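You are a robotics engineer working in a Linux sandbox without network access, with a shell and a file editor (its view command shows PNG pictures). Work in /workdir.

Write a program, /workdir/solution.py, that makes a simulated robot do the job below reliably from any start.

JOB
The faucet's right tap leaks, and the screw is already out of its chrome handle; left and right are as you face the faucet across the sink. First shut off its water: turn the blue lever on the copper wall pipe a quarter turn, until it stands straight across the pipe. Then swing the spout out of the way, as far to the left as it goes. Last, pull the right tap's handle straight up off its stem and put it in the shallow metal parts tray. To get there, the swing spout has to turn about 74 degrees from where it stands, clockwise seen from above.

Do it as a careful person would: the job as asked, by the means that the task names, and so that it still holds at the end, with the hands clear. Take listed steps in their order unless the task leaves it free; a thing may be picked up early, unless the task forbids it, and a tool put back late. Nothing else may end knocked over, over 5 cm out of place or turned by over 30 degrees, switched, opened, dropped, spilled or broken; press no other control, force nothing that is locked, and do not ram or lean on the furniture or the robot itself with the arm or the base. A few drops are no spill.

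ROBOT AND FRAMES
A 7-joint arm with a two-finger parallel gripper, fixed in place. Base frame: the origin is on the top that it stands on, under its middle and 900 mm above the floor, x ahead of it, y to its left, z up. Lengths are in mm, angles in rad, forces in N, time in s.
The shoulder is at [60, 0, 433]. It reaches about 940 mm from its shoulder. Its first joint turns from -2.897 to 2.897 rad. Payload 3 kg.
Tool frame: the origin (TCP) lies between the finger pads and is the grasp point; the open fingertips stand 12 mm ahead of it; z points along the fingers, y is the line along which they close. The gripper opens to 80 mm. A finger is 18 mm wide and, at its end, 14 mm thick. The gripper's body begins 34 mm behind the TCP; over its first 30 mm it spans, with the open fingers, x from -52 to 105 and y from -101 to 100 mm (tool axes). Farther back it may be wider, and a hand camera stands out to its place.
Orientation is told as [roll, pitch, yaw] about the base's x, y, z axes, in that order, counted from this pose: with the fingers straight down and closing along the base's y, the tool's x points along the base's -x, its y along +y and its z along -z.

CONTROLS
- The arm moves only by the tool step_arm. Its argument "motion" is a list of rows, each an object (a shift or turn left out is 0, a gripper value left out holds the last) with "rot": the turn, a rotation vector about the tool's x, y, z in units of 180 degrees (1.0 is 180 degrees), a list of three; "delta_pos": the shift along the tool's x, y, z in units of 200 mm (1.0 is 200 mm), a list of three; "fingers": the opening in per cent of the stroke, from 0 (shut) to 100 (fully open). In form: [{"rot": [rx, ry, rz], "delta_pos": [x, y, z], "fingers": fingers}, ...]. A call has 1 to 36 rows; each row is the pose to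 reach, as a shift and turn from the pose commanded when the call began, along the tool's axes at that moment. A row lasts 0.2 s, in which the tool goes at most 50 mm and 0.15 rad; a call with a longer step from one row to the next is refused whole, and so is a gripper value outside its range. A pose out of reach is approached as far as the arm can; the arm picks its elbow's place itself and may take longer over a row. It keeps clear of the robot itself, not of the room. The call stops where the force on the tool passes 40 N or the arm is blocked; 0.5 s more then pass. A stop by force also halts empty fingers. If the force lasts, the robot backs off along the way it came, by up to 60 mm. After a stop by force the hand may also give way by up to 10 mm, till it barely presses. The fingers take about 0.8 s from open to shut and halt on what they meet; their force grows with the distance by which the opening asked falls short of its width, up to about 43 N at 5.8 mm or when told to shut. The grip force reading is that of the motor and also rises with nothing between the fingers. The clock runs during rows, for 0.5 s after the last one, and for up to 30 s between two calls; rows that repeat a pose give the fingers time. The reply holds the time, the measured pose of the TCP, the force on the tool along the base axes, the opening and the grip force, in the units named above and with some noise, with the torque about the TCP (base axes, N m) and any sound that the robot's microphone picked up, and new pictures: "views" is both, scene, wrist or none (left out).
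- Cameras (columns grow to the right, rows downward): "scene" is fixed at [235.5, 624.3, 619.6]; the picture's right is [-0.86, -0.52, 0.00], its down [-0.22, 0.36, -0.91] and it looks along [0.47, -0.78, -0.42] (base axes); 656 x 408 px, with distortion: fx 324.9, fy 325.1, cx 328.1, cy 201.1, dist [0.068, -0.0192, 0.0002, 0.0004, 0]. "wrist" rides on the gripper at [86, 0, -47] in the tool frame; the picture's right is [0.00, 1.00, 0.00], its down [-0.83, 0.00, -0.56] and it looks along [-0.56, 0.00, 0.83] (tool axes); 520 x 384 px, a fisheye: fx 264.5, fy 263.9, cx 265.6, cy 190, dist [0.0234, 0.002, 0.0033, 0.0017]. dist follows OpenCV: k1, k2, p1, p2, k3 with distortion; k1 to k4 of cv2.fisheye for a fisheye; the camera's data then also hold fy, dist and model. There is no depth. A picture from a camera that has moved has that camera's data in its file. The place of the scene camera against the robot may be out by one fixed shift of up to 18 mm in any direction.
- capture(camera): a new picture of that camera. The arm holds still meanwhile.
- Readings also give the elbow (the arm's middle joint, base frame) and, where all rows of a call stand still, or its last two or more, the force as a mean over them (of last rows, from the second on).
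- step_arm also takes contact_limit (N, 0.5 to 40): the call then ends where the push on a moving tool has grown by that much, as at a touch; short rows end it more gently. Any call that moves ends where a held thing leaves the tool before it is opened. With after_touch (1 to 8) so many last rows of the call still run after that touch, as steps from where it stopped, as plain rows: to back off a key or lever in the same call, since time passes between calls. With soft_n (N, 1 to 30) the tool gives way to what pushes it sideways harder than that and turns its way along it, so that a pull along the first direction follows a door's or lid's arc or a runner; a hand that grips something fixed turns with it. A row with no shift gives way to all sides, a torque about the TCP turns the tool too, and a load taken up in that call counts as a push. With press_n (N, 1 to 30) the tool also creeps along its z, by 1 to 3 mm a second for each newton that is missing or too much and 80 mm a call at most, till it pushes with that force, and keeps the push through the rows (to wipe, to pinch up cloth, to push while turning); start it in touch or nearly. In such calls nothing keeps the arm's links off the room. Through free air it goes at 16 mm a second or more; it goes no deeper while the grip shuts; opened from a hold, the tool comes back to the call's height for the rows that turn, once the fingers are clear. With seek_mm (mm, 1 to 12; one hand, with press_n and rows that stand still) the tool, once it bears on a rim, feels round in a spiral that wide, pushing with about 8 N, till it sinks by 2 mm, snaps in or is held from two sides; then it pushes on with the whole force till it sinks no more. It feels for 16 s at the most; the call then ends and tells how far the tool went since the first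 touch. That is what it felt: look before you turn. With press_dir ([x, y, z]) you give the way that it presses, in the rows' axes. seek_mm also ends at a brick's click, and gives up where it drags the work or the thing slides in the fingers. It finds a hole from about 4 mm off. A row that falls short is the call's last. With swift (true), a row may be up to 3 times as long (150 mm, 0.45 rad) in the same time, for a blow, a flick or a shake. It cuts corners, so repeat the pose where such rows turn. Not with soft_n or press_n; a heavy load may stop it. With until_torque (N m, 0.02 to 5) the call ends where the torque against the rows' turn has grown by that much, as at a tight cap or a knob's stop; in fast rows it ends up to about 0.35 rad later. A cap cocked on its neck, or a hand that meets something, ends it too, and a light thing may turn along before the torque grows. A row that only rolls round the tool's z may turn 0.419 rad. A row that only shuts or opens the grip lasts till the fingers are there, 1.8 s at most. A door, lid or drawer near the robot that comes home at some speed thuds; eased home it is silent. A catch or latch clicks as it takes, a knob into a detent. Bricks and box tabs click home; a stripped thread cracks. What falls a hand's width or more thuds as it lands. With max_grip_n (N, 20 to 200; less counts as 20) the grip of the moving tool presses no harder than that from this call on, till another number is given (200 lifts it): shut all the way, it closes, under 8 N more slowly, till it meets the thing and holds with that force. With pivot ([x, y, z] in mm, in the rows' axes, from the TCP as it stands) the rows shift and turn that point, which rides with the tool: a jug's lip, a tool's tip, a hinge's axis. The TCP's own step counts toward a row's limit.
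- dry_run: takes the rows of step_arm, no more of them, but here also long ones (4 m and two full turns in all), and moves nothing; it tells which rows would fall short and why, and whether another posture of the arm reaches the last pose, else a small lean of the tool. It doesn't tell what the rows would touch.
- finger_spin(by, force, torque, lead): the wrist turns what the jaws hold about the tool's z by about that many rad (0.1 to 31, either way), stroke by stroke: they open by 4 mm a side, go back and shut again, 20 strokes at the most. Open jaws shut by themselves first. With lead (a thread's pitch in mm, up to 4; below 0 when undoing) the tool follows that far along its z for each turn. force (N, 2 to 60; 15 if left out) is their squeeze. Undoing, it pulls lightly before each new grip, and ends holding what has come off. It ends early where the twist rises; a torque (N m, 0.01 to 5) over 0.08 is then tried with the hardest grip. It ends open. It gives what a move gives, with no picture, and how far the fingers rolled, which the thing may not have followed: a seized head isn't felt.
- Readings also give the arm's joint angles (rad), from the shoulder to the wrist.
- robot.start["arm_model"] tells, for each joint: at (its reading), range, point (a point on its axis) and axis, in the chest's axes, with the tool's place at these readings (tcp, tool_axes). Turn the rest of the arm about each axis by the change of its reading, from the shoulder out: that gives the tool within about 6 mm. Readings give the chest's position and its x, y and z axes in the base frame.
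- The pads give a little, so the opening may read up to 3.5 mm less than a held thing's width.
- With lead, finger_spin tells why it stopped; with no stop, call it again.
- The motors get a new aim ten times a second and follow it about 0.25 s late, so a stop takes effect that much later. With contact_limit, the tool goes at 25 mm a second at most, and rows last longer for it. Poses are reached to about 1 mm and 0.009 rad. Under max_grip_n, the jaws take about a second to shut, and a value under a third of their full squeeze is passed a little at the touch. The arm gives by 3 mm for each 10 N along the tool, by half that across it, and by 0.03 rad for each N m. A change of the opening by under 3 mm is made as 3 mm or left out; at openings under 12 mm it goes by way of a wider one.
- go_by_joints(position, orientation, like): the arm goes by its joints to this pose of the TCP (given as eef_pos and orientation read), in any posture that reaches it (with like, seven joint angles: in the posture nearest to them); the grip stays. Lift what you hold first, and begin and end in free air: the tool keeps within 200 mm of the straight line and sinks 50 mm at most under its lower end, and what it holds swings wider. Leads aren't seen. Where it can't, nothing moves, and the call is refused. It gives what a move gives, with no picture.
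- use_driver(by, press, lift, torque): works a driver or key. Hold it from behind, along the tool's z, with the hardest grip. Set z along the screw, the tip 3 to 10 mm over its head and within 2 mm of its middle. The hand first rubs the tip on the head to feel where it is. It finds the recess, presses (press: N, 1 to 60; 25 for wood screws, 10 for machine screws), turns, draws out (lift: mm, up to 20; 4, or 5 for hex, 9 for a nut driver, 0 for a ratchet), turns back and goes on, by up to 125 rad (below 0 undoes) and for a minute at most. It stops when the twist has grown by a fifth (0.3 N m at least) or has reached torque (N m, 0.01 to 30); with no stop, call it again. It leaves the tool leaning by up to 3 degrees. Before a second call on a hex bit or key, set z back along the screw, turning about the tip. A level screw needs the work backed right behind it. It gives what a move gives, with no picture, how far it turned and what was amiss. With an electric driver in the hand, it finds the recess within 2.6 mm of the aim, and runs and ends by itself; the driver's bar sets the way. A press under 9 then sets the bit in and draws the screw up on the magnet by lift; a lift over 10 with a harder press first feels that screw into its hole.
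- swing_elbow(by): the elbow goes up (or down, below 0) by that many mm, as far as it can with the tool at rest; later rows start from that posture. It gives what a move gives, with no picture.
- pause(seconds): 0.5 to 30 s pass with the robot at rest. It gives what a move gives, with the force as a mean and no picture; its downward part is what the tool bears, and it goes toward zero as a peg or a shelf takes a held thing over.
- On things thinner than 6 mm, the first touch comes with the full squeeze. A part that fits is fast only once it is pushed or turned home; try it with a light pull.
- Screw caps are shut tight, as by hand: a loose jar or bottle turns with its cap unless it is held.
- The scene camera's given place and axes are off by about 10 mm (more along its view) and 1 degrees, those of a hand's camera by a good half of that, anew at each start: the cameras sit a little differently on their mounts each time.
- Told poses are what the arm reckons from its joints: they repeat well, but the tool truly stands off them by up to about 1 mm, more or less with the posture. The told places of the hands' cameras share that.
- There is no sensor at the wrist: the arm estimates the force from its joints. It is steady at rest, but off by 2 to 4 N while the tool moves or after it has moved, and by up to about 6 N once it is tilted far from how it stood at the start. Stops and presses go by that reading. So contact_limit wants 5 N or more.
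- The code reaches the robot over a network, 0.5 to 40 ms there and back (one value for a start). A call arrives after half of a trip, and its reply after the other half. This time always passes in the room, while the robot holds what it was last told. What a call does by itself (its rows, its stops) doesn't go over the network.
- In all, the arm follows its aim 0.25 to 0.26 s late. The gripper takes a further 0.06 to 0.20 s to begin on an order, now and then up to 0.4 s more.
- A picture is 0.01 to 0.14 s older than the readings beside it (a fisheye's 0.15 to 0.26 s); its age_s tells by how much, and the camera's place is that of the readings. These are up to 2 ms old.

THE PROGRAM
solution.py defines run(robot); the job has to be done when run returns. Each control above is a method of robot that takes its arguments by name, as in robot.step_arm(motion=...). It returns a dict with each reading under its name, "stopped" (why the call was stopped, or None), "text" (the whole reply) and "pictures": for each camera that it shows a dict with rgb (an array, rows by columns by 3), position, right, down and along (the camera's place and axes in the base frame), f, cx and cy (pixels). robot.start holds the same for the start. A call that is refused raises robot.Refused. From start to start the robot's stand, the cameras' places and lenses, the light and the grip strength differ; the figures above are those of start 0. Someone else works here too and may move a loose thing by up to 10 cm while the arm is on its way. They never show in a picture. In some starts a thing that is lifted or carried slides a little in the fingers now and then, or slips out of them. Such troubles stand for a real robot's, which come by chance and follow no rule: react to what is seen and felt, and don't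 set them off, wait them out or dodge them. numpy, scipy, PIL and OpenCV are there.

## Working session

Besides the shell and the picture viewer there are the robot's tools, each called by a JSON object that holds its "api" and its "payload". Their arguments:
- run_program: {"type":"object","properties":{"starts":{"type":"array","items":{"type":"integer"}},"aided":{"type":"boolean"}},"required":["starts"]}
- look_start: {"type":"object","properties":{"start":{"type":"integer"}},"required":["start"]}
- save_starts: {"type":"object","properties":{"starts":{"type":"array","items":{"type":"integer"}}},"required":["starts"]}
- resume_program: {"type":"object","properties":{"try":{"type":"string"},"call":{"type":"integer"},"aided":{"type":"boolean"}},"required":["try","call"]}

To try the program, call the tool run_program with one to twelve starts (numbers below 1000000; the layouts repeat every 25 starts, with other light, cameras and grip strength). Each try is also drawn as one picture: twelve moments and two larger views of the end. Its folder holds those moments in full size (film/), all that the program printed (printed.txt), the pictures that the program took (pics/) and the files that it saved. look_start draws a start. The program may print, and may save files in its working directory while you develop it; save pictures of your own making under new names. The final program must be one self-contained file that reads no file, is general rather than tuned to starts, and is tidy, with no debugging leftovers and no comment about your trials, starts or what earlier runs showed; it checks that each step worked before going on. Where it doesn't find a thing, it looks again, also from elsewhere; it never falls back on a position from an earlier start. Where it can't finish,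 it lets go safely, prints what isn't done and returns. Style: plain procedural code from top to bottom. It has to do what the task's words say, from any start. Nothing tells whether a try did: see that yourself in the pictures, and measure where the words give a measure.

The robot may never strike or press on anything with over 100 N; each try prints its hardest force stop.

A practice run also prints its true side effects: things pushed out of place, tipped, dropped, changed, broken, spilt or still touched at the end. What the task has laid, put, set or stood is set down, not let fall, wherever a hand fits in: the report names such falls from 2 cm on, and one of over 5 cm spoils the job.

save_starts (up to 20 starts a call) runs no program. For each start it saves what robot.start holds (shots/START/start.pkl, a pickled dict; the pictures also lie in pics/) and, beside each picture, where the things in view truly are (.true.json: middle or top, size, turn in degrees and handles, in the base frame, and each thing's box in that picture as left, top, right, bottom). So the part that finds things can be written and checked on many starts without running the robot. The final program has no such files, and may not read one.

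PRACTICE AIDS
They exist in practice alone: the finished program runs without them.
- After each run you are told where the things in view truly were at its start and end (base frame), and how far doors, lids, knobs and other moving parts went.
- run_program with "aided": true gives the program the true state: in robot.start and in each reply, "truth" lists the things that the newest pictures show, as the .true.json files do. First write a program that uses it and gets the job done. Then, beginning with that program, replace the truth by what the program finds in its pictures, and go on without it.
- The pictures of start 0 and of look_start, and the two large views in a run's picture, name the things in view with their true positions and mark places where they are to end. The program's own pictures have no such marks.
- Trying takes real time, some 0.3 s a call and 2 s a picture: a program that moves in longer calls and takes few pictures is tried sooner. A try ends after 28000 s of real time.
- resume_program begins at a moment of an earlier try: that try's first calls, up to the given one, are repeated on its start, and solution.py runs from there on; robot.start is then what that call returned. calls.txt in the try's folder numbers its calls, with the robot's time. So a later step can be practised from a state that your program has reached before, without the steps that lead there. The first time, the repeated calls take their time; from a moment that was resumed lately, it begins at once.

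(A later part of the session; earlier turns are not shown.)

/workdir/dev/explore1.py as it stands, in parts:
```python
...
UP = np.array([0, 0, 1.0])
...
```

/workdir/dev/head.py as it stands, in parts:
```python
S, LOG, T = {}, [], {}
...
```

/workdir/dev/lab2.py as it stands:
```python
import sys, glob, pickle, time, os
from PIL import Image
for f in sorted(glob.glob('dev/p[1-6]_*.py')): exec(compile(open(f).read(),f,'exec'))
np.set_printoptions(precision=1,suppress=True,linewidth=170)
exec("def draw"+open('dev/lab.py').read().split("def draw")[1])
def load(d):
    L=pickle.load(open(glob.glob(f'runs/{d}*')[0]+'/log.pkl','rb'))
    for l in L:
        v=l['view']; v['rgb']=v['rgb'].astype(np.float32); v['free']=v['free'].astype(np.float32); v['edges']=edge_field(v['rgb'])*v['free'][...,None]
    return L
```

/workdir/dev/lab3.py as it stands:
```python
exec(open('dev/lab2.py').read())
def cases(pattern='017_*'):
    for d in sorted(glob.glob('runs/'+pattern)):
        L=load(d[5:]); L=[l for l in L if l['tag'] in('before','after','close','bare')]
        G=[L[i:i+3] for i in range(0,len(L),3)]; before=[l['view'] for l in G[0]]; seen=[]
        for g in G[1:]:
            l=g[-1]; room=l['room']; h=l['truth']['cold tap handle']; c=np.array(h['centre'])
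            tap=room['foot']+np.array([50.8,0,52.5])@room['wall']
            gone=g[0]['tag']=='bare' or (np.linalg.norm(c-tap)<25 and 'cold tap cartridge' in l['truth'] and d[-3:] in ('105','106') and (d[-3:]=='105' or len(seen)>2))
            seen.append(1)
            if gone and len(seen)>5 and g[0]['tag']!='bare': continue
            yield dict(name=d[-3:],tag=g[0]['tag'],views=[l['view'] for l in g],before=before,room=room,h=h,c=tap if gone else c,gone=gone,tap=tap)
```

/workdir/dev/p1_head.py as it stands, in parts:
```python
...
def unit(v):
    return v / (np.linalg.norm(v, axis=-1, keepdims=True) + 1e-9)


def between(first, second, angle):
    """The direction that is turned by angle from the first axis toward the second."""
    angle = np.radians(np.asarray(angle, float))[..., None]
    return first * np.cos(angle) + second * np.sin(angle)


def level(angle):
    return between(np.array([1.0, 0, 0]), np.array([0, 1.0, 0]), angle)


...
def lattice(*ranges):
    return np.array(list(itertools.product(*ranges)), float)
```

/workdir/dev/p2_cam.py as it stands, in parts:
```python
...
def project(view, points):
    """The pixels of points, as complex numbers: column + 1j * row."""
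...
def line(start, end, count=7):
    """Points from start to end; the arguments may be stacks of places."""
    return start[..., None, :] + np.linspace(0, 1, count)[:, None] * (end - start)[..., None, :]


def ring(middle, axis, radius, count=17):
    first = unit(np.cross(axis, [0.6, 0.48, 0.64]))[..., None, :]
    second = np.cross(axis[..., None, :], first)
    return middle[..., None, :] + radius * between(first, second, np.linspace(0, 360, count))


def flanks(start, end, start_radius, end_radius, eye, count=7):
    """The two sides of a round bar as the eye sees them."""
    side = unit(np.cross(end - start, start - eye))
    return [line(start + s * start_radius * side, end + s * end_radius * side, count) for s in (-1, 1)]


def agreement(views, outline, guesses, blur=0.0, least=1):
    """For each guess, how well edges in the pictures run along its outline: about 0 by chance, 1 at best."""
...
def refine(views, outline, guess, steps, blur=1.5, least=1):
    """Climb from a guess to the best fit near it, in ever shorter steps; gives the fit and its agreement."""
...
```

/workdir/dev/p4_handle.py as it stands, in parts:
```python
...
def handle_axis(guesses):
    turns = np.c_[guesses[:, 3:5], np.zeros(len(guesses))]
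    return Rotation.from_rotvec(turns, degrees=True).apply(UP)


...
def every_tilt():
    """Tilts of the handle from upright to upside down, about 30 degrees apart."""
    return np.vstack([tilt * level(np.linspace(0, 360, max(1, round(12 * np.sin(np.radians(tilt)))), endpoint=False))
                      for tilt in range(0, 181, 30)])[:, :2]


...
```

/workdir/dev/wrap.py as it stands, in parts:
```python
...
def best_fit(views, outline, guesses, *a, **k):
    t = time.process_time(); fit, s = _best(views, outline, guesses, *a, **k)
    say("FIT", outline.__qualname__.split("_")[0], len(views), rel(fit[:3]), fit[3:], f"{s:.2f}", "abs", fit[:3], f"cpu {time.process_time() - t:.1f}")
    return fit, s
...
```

View /workdir/dev/a.png

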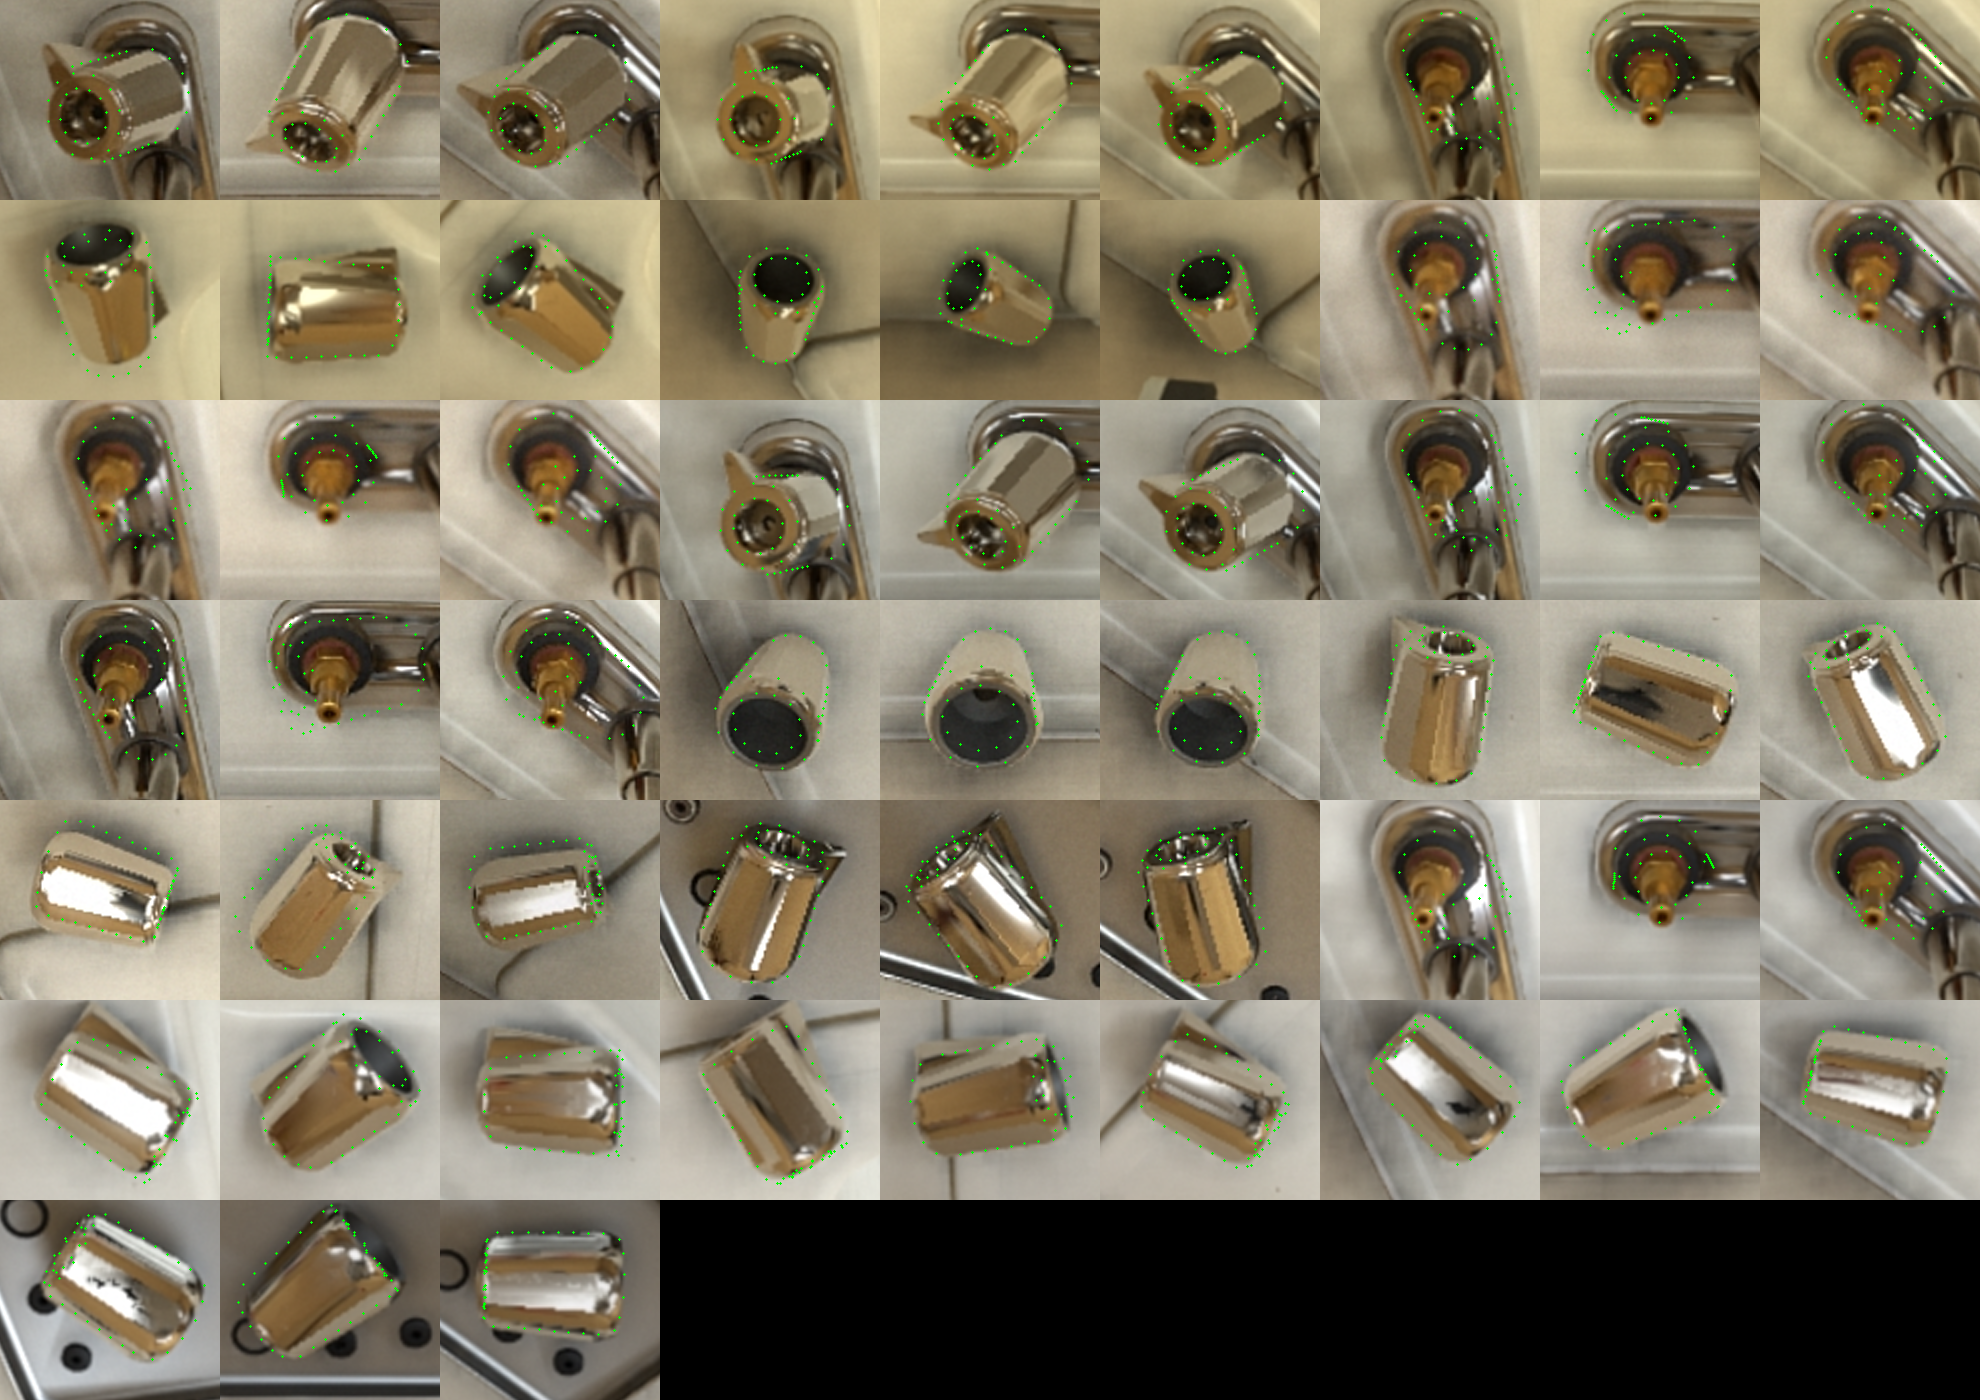

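```bash
cd /workdir && cat > dev/e12.py <<'E'
exec(open('dev/lab3.py').read())
def mk(P,facets=0):
    rt,rh,rfoot,rb,ft,ht,ff,hf,r1,h1,r0,h0=P
    def outline(guesses, eye):
        middle, axis = guesses[:, :3], handle_axis(guesses)
        top_shows = ((eye - middle) * axis).sum(1, keepdims=True) > 0
        front=np.where(top_shows,axis,-axis)
        rim, hole, far_rim, far = np.where(top_shows, (rt,rh,ff,hf),(rfoot,rb,ft,ht)).T[..., None, None]
        side = unit(np.cross(front, middle - eye)); face=np.cross(front, side)
        arc = between(face[:, None], side[:, None], np.linspace(-60, 60, 6))
        near=middle+23.5*front
        c=[ring(near, axis, rim, 13), ring(near, axis, hole, 13), middle[:, None] - far*front[:,None] + far_rim * arc]+flanks(middle+h1*axis,middle-h0*axis,r1,r0,eye,8)
        if facets:
            for a in (-35,0,35):
                d=between(face,side,a); c.append(line(middle+15*axis+r1*d,middle-13*axis+r0*d,facets+1))
        return c
    return outline
if __name__=='__main__':
    D=[]
    P=np.array([14,9,17,14,15,22,18.5,21.5,16.5,20,18.5,17])
    for c in cases():
        if c['tag']!='close' or c['gone']: continue
        tl=every_tilt(); tl=tl[abs(np.linalg.norm(tl,axis=1)-c['h']['tilt'])<16]
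        spots=c['c']+lattice(range(-9,10,3),range(-9,10,3),(0,2))
        f,s=best_fit(c['views'],mk(P),np.array([[*p,*q] for p in spots for q in tl]),(1.5,1.5,1,4,4),least=2); D.append((c,f))
    r=np.arange(-2.5,2.6,0.5); L=lattice(r,r)
    def total(P):
        s=[]
        for c,f in D:
            for v in c['views']:
                dd=unit(f[:3]-v['eye']); a=unit(np.cross(dd,UP)); b=np.cross(dd,a)
                s.append(agreement([v],mk(P),f+np.c_[L[:,:1]*a+L[:,1:]*b,np.zeros((len(L),2))]).max())
        return np.mean(s)
    best=total(P); print(best)
    for it in range(2):
        for k in (0,1,2,3,4,5,6,7,8,10):
            for s in (0.5,-0.5):
                while True:
                    Q=P.copy(); Q[k]+=s; t=total(Q)
                    if t<=best: break
                    P,best=Q,t
        print(P,best)
        D=[(c,refine(c['views'],mk(P),f,(1.5,1.5,1,4,4))[0]) for c,f in D]; best=total(P)
    pickle.dump([f for c,f in D],open('dev/fits.pkl','wb'))
E
python3 dev/e12.py
```

```text
0.6297921831048489
[14.   9.5 14.5 14.5 15.  22.5 18.5 22.  16.  20.  19.  17. ] 0.6572690199233105
[14.   9.5 14.5 14.5 15.  23.  18.  24.  16.  20.  19.  17. ] 0.6655093723232124
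```

```bash
cd /workdir && cat > dev/e13.py <<'E'
__name__='x'; exec(open('dev/e12.py').read())
P=np.array([14.2,9.5,14.2,14.2,15,22.5,18.5,22.5,16,20,19,17]); FITS=pickle.load(open('dev/fits.pkl','rb'))
O=mk(P,int(sys.argv[1]))
T=every_tilt(); tn=np.linalg.norm(T,axis=1)
ON=np.vstack([t*level(np.arange(0,360,360/n)) for t,n in ((0,1),(14,6),(28,12))])[:,:2]
FLAT=np.vstack([t*level(np.arange(0,360,360/n)) for t,n in ((0,1),(94,24),(180,1))])[:,:2]
k=0
for c in cases():
    room=c['room']; W=room['wall']; on=np.linalg.norm(c['c']-c['tap'])<25
    s=f"{c['name']} {c['tag']} {'GONE' if c['gone'] else c['h']['tilt']} {(W@(c['c']-room['foot'])).round()}"
    if c['tag']=='after':
        t=time.time()
        spots=room['foot']+lattice(np.arange(-200,680,4),np.arange(SPLASH_FRONT+15,250,4),[24])@W
        spots=spots[np.linalg.norm((spots-c['tap'])[:,:2],axis=1)>30]
        gain=np.zeros(len(spots))
        for view,old in zip(c['views'],c['before']):
            more=np.linalg.norm(view['edges'],axis=2)-np.linalg.norm(old['edges'],axis=2); px=project(view,spots)
            gain+=ndimage.map_coordinates(cv2.GaussianBlur(more,(0,0),8),[px.imag,px.real],order=1)
        ch=[dict(v,edges=v['edges']-o['edges']) for v,o in zip(c['views'],c['before'])]
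        far=np.linalg.norm(spots-c['c']*[1,1,0]-24*UP,axis=1)>45
        for sel in (slice(None),far):
            sp=spots[sel][gain[sel].argsort()[-400:]]
            f,sc=best_fit(ch,O,np.array([[*p,*q] for p in sp for q in FLAT]),(2,2,0,8,8),least=2)
            s+=f" | {(W@(f[:3]-room['foot']))[:2].round()} {sc:.2f} g{gain[sel].max():.2f}"
        print(s,f'{time.time()-t:.1f}s',flush=True); continue
    if on:
        g=np.array([[*(c['tap']+[3,-2,0]+d+(5.5*UP if np.hypot(*q)>5 else 0)),*q] for d in lattice(range(-15,16,3),range(-15,16,3),[0]) for q in ON]); st=(1.5,1.5,0,4,4)
    else:
        g=np.array([[*(c['c']*[1,1,0]+[5,-4,0]+d),*q] for d in lattice(range(-15,16,3),range(-15,16,3),(18,23,28)) for q in FLAT]); st=(1.5,1.5,0,4,4)
    f,sc=best_fit(c['views'],O,g,st,least=2)
    if c['gone']: print(s,f"{sc:.2f}",W@(f[:3]-c['tap']),f[3:]); continue
    r=FITS[k]; k+=1
    print(s,f"{sc:.2f}",W@(f[:3]-r[:3]),round(np.degrees(np.arccos(min(1,handle_axis(f[None])[0]@handle_axis(r[None])[0])))))
E
(python3 dev/e13.py 0 > /tmp/a0.txt &  python3 dev/e13.py 3 > /tmp/a1.txt; wait); grep -v after /tmp/a0.txt | paste - <(grep -v after /tmp/a1.txt | sed 's/^[^]]*\]//'); grep after /tmp/a0.txt | paste - <(grep after /tmp/a1.txt | sed 's/^[^]]*\]//')
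```

```text
103 close 0 [53. -0. 52.] 0.61 [-0.   0.3  0.5] 0	 0.53 [0.1 0.1 0.5] 0
103 close 26 [60. -6. 58.] 0.65 [0.3 1.4 0.6] 3	 0.60 [0.1 0.3 0.6] 0
104 close 0 [55.  0. 52.] 0.62 [ 2.8  1.6 -1.6] 12	 0.56 [-0.4 -0.1 -1.6] 1
104 close 28 [63. -1. 58.] 0.62 [-0.7 -0.5 -1.4] 1	 0.58 [-0.7 -0.5 -1.4] 1
104 bare GONE [51.  0. 52.] 0.43 [ 2.6 15.   5.5] [ -6.5 -15.6]	 0.35 [ 1.  11.4  5.5] [ -2.  -24.1]
104 close 97 [265.  33.  20.] 0.55 [ 0.1 -0.3 -1.2] 1	 0.53 [ 0.1 -0.5 -1.2] 1
104 close 97 [354. -53.  16.] 0.91 [-1.  -2.4 -1.9] 1	 0.81 [-0.8 -2.4 -1.9] 1
105 close 0 [54.  1. 52.] 0.56 [0.6 0.4 1.1] 0	 0.50 [ 0.4 -0.1  1.1] 1
105 close GONE [51. -0. 52.] 0.39 [ 5.3 13.2  5.5] [ 17.  -21.2]	 0.37 [ 3.  13.9  5.5] [ 22.2 -16. ]
105 close GONE [51. -0. 52.] 0.40 [ 6.1 12.4  5.5] [ 15.  -26.2]	 0.33 [ 5.9 12.6  5.5] [ 15.5 -25.8]
106 close 0 [57.  2. 52.] 0.52 [1.9 0.2 1.3] 4	 0.47 [1.7 0.  1.3] 7
106 close 26 [65.  1. 58.] 0.59 [-0.3 -0.6 -1.1] 0	 0.55 [-0.3 -0.6 -1.1] 1
106 close GONE [51. -0. 52.] 0.46 [ 6.6 13.6  5.5] [-21.5 -10. ]	 0.38 [ 5.1 12.4  5.5] [-21.8 -12. ]
107 close 0 [53.  2. 52.] 0.58 [ 0.2 -0.1 -0.4] 0	 0.52 [ 0.2 -0.1 -0.4] 0
107 bare GONE [51. -0. 52.] 0.41 [ 4.5 13.7  5.5] [ 14.  -27.3]	 0.34 [ 4.3 13.9  5.5] [ 14.  -26.8]
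107 close 177 [215. -55.  29.] 0.78 [-0.8 -1.  -3.4] 2	 0.66 [-0.9 -1.1 -3.4] 2
107 close 93 [154. -14.  20.] 0.62 [0.  0.4 1. ] 1	 0.60 [0.  0.4 1. ] 0
107 close 93 [336.  12.  16.] 0.59 [ 0.1 -0.   0.4] 1	 0.57 [0.3 0.1 0.4] 1
107 close 93 [485. 131.  20.] 0.65 [-0.  -2.  -0.5] 173	 0.62 [-0.  -2.  -0.5] 173
108 close 0 [50. -3. 52.] 0.48 [4.6 1.5 7.6] 8	 0.42 [2.9 1.2 7.6] 4
108 bare GONE [51. -0. 52.] 0.40 [ 2.  12.3  5.5] [  9.5 -21.7]	 0.31 [-1.5 13.2  5.5] [ 14.5 -20.2]
108 close 97 [183.  13.  20.] 0.71 [-0.1 -1.4 -2.2] 4	 0.69 [-0.1 -1.4 -2.2] 4
108 close 97 [299.  40.  20.] 0.50 [0.4 1.3 2.5] 0	 0.51 [-0.1  0.8  2.5] 1
108 close 96 [241. -48.  21.] 0.57 [0.  1.1 1.5] 5	 0.56 [-0.1  1.   1.5] 4
108 close 93 [457. 125.  20.] 0.70 [0.1 0.2 0.5] 0	 0.68 [0.5 0.6 0.5] 1
103 after 26 [60. -6. 58.] | [ 31. -51.] 0.33 g0.26 | [ 31. -51.] 0.33 g0.25 0.8s	 | [ 77. -53.] 0.27 g0.26 | [ 77. -53.] 0.27 g0.25 1.1s
104 after 28 [63. -1. 58.] | [436. -59.] 0.27 g0.29 | [436. -59.] 0.27 g0.29 0.9s	 | [ 73. -33.] 0.23 g0.29 | [437. -63.] 0.22 g0.29 1.0s
104 after 97 [265.  33.  20.] | [271.  29.] 0.44 g2.13 | [247. -25.] 0.25 g0.90 0.9s	 | [271.  29.] 0.47 g2.13 | [262. -12.] 0.16 g0.90 1.1s
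104 after 97 [354. -53.  16.] | [349. -46.] 0.47 g1.35 | [388. -21.] 0.23 g1.14 0.9s	 | [349. -46.] 0.39 g1.35 | [314. -65.] 0.23 g1.14 1.0s
105 after GONE [51. -0. 52.] | [ 64. 170.] 0.23 g0.56 | [ 64. 170.] 0.23 g0.56 0.9s	 | [ 66. 169.] 0.20 g0.56 | [ 66. 169.] 0.20 g0.56 1.2s
105 after GONE [51. -0. 52.] | [ 61. 168.] 0.24 g0.56 | [ 61. 168.] 0.24 g0.56 0.9s	 | [ 65. 168.] 0.20 g0.56 | [ 65. 168.] 0.20 g0.56 1.0s
106 after 26 [65.  1. 58.] | [ 30. -51.] 0.34 g0.34 | [ 30. -51.] 0.34 g0.34 1.0s	 | [ 24. -38.] 0.31 g0.34 | [ 24. -38.] 0.31 g0.34 1.1s
106 after GONE [51. -0. 52.] | [-34. 131.] 0.23 g0.72 | [-34. 131.] 0.23 g0.72 0.9s	 | [ 80. 160.] 0.21 g0.72 | [ 80. 160.] 0.21 g0.72 1.0s
107 after 177 [215. -55.  29.] | [216. -55.] 0.70 g0.88 | [253. -80.] 0.35 g0.64 1.0s	 | [216. -56.] 0.60 g0.88 | [178. -78.] 0.25 g0.64 1.1s
107 after 93 [154. -14.  20.] | [153. -14.] 0.43 g2.20 | [140.  25.] 0.41 g1.16 0.9s	 | [153. -12.] 0.47 g2.20 | [107. -34.] 0.23 g1.16 1.1s
107 after 93 [336.  12.  16.] | [339.  12.] 0.46 g1.85 | [357. -25.] 0.25 g0.79 0.9s	 | [339.  12.] 0.47 g1.85 | [357. -26.] 0.20 g0.79 1.1s
107 after 93 [485. 131.  20.] | [487. 132.] 0.67 g2.30 | [-56. -34.] 0.63 g2.13 0.9s	 | [487. 132.] 0.64 g2.30 | [-108.  -41.] 0.55 g2.13 1.2s
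108 after 97 [183.  13.  20.] | [182.  15.] 0.60 g2.20 | [147.  49.] 0.21 g1.01 1.0s	 | [182.  15.] 0.63 g2.20 | [208.  30.] 0.30 g1.01 1.2s
108 after 97 [299.  40.  20.] | [300.  44.] 0.60 g2.12 | [312.  82.] 0.24 g1.02 0.9s	 | [300.  44.] 0.62 g2.12 | [290.  -1.] 0.25 g1.02 1.1s
108 after 96 [241. -48.  21.] | [246. -41.] 0.56 g1.98 | [306. -48.] 0.21 g1.27 0.9s	 | [246. -41.] 0.54 g1.98 | [264. -19.] 0.29 g1.27 1.1s
108 after 93 [457. 125.  20.] | [460. 135.] 0.73 g1.51 | [493. 161.] 0.31 g1.11 0.9s	 | [460. 135.] 0.74 g1.51 | [495. 159.] 0.25 g1.11 1.0s
```

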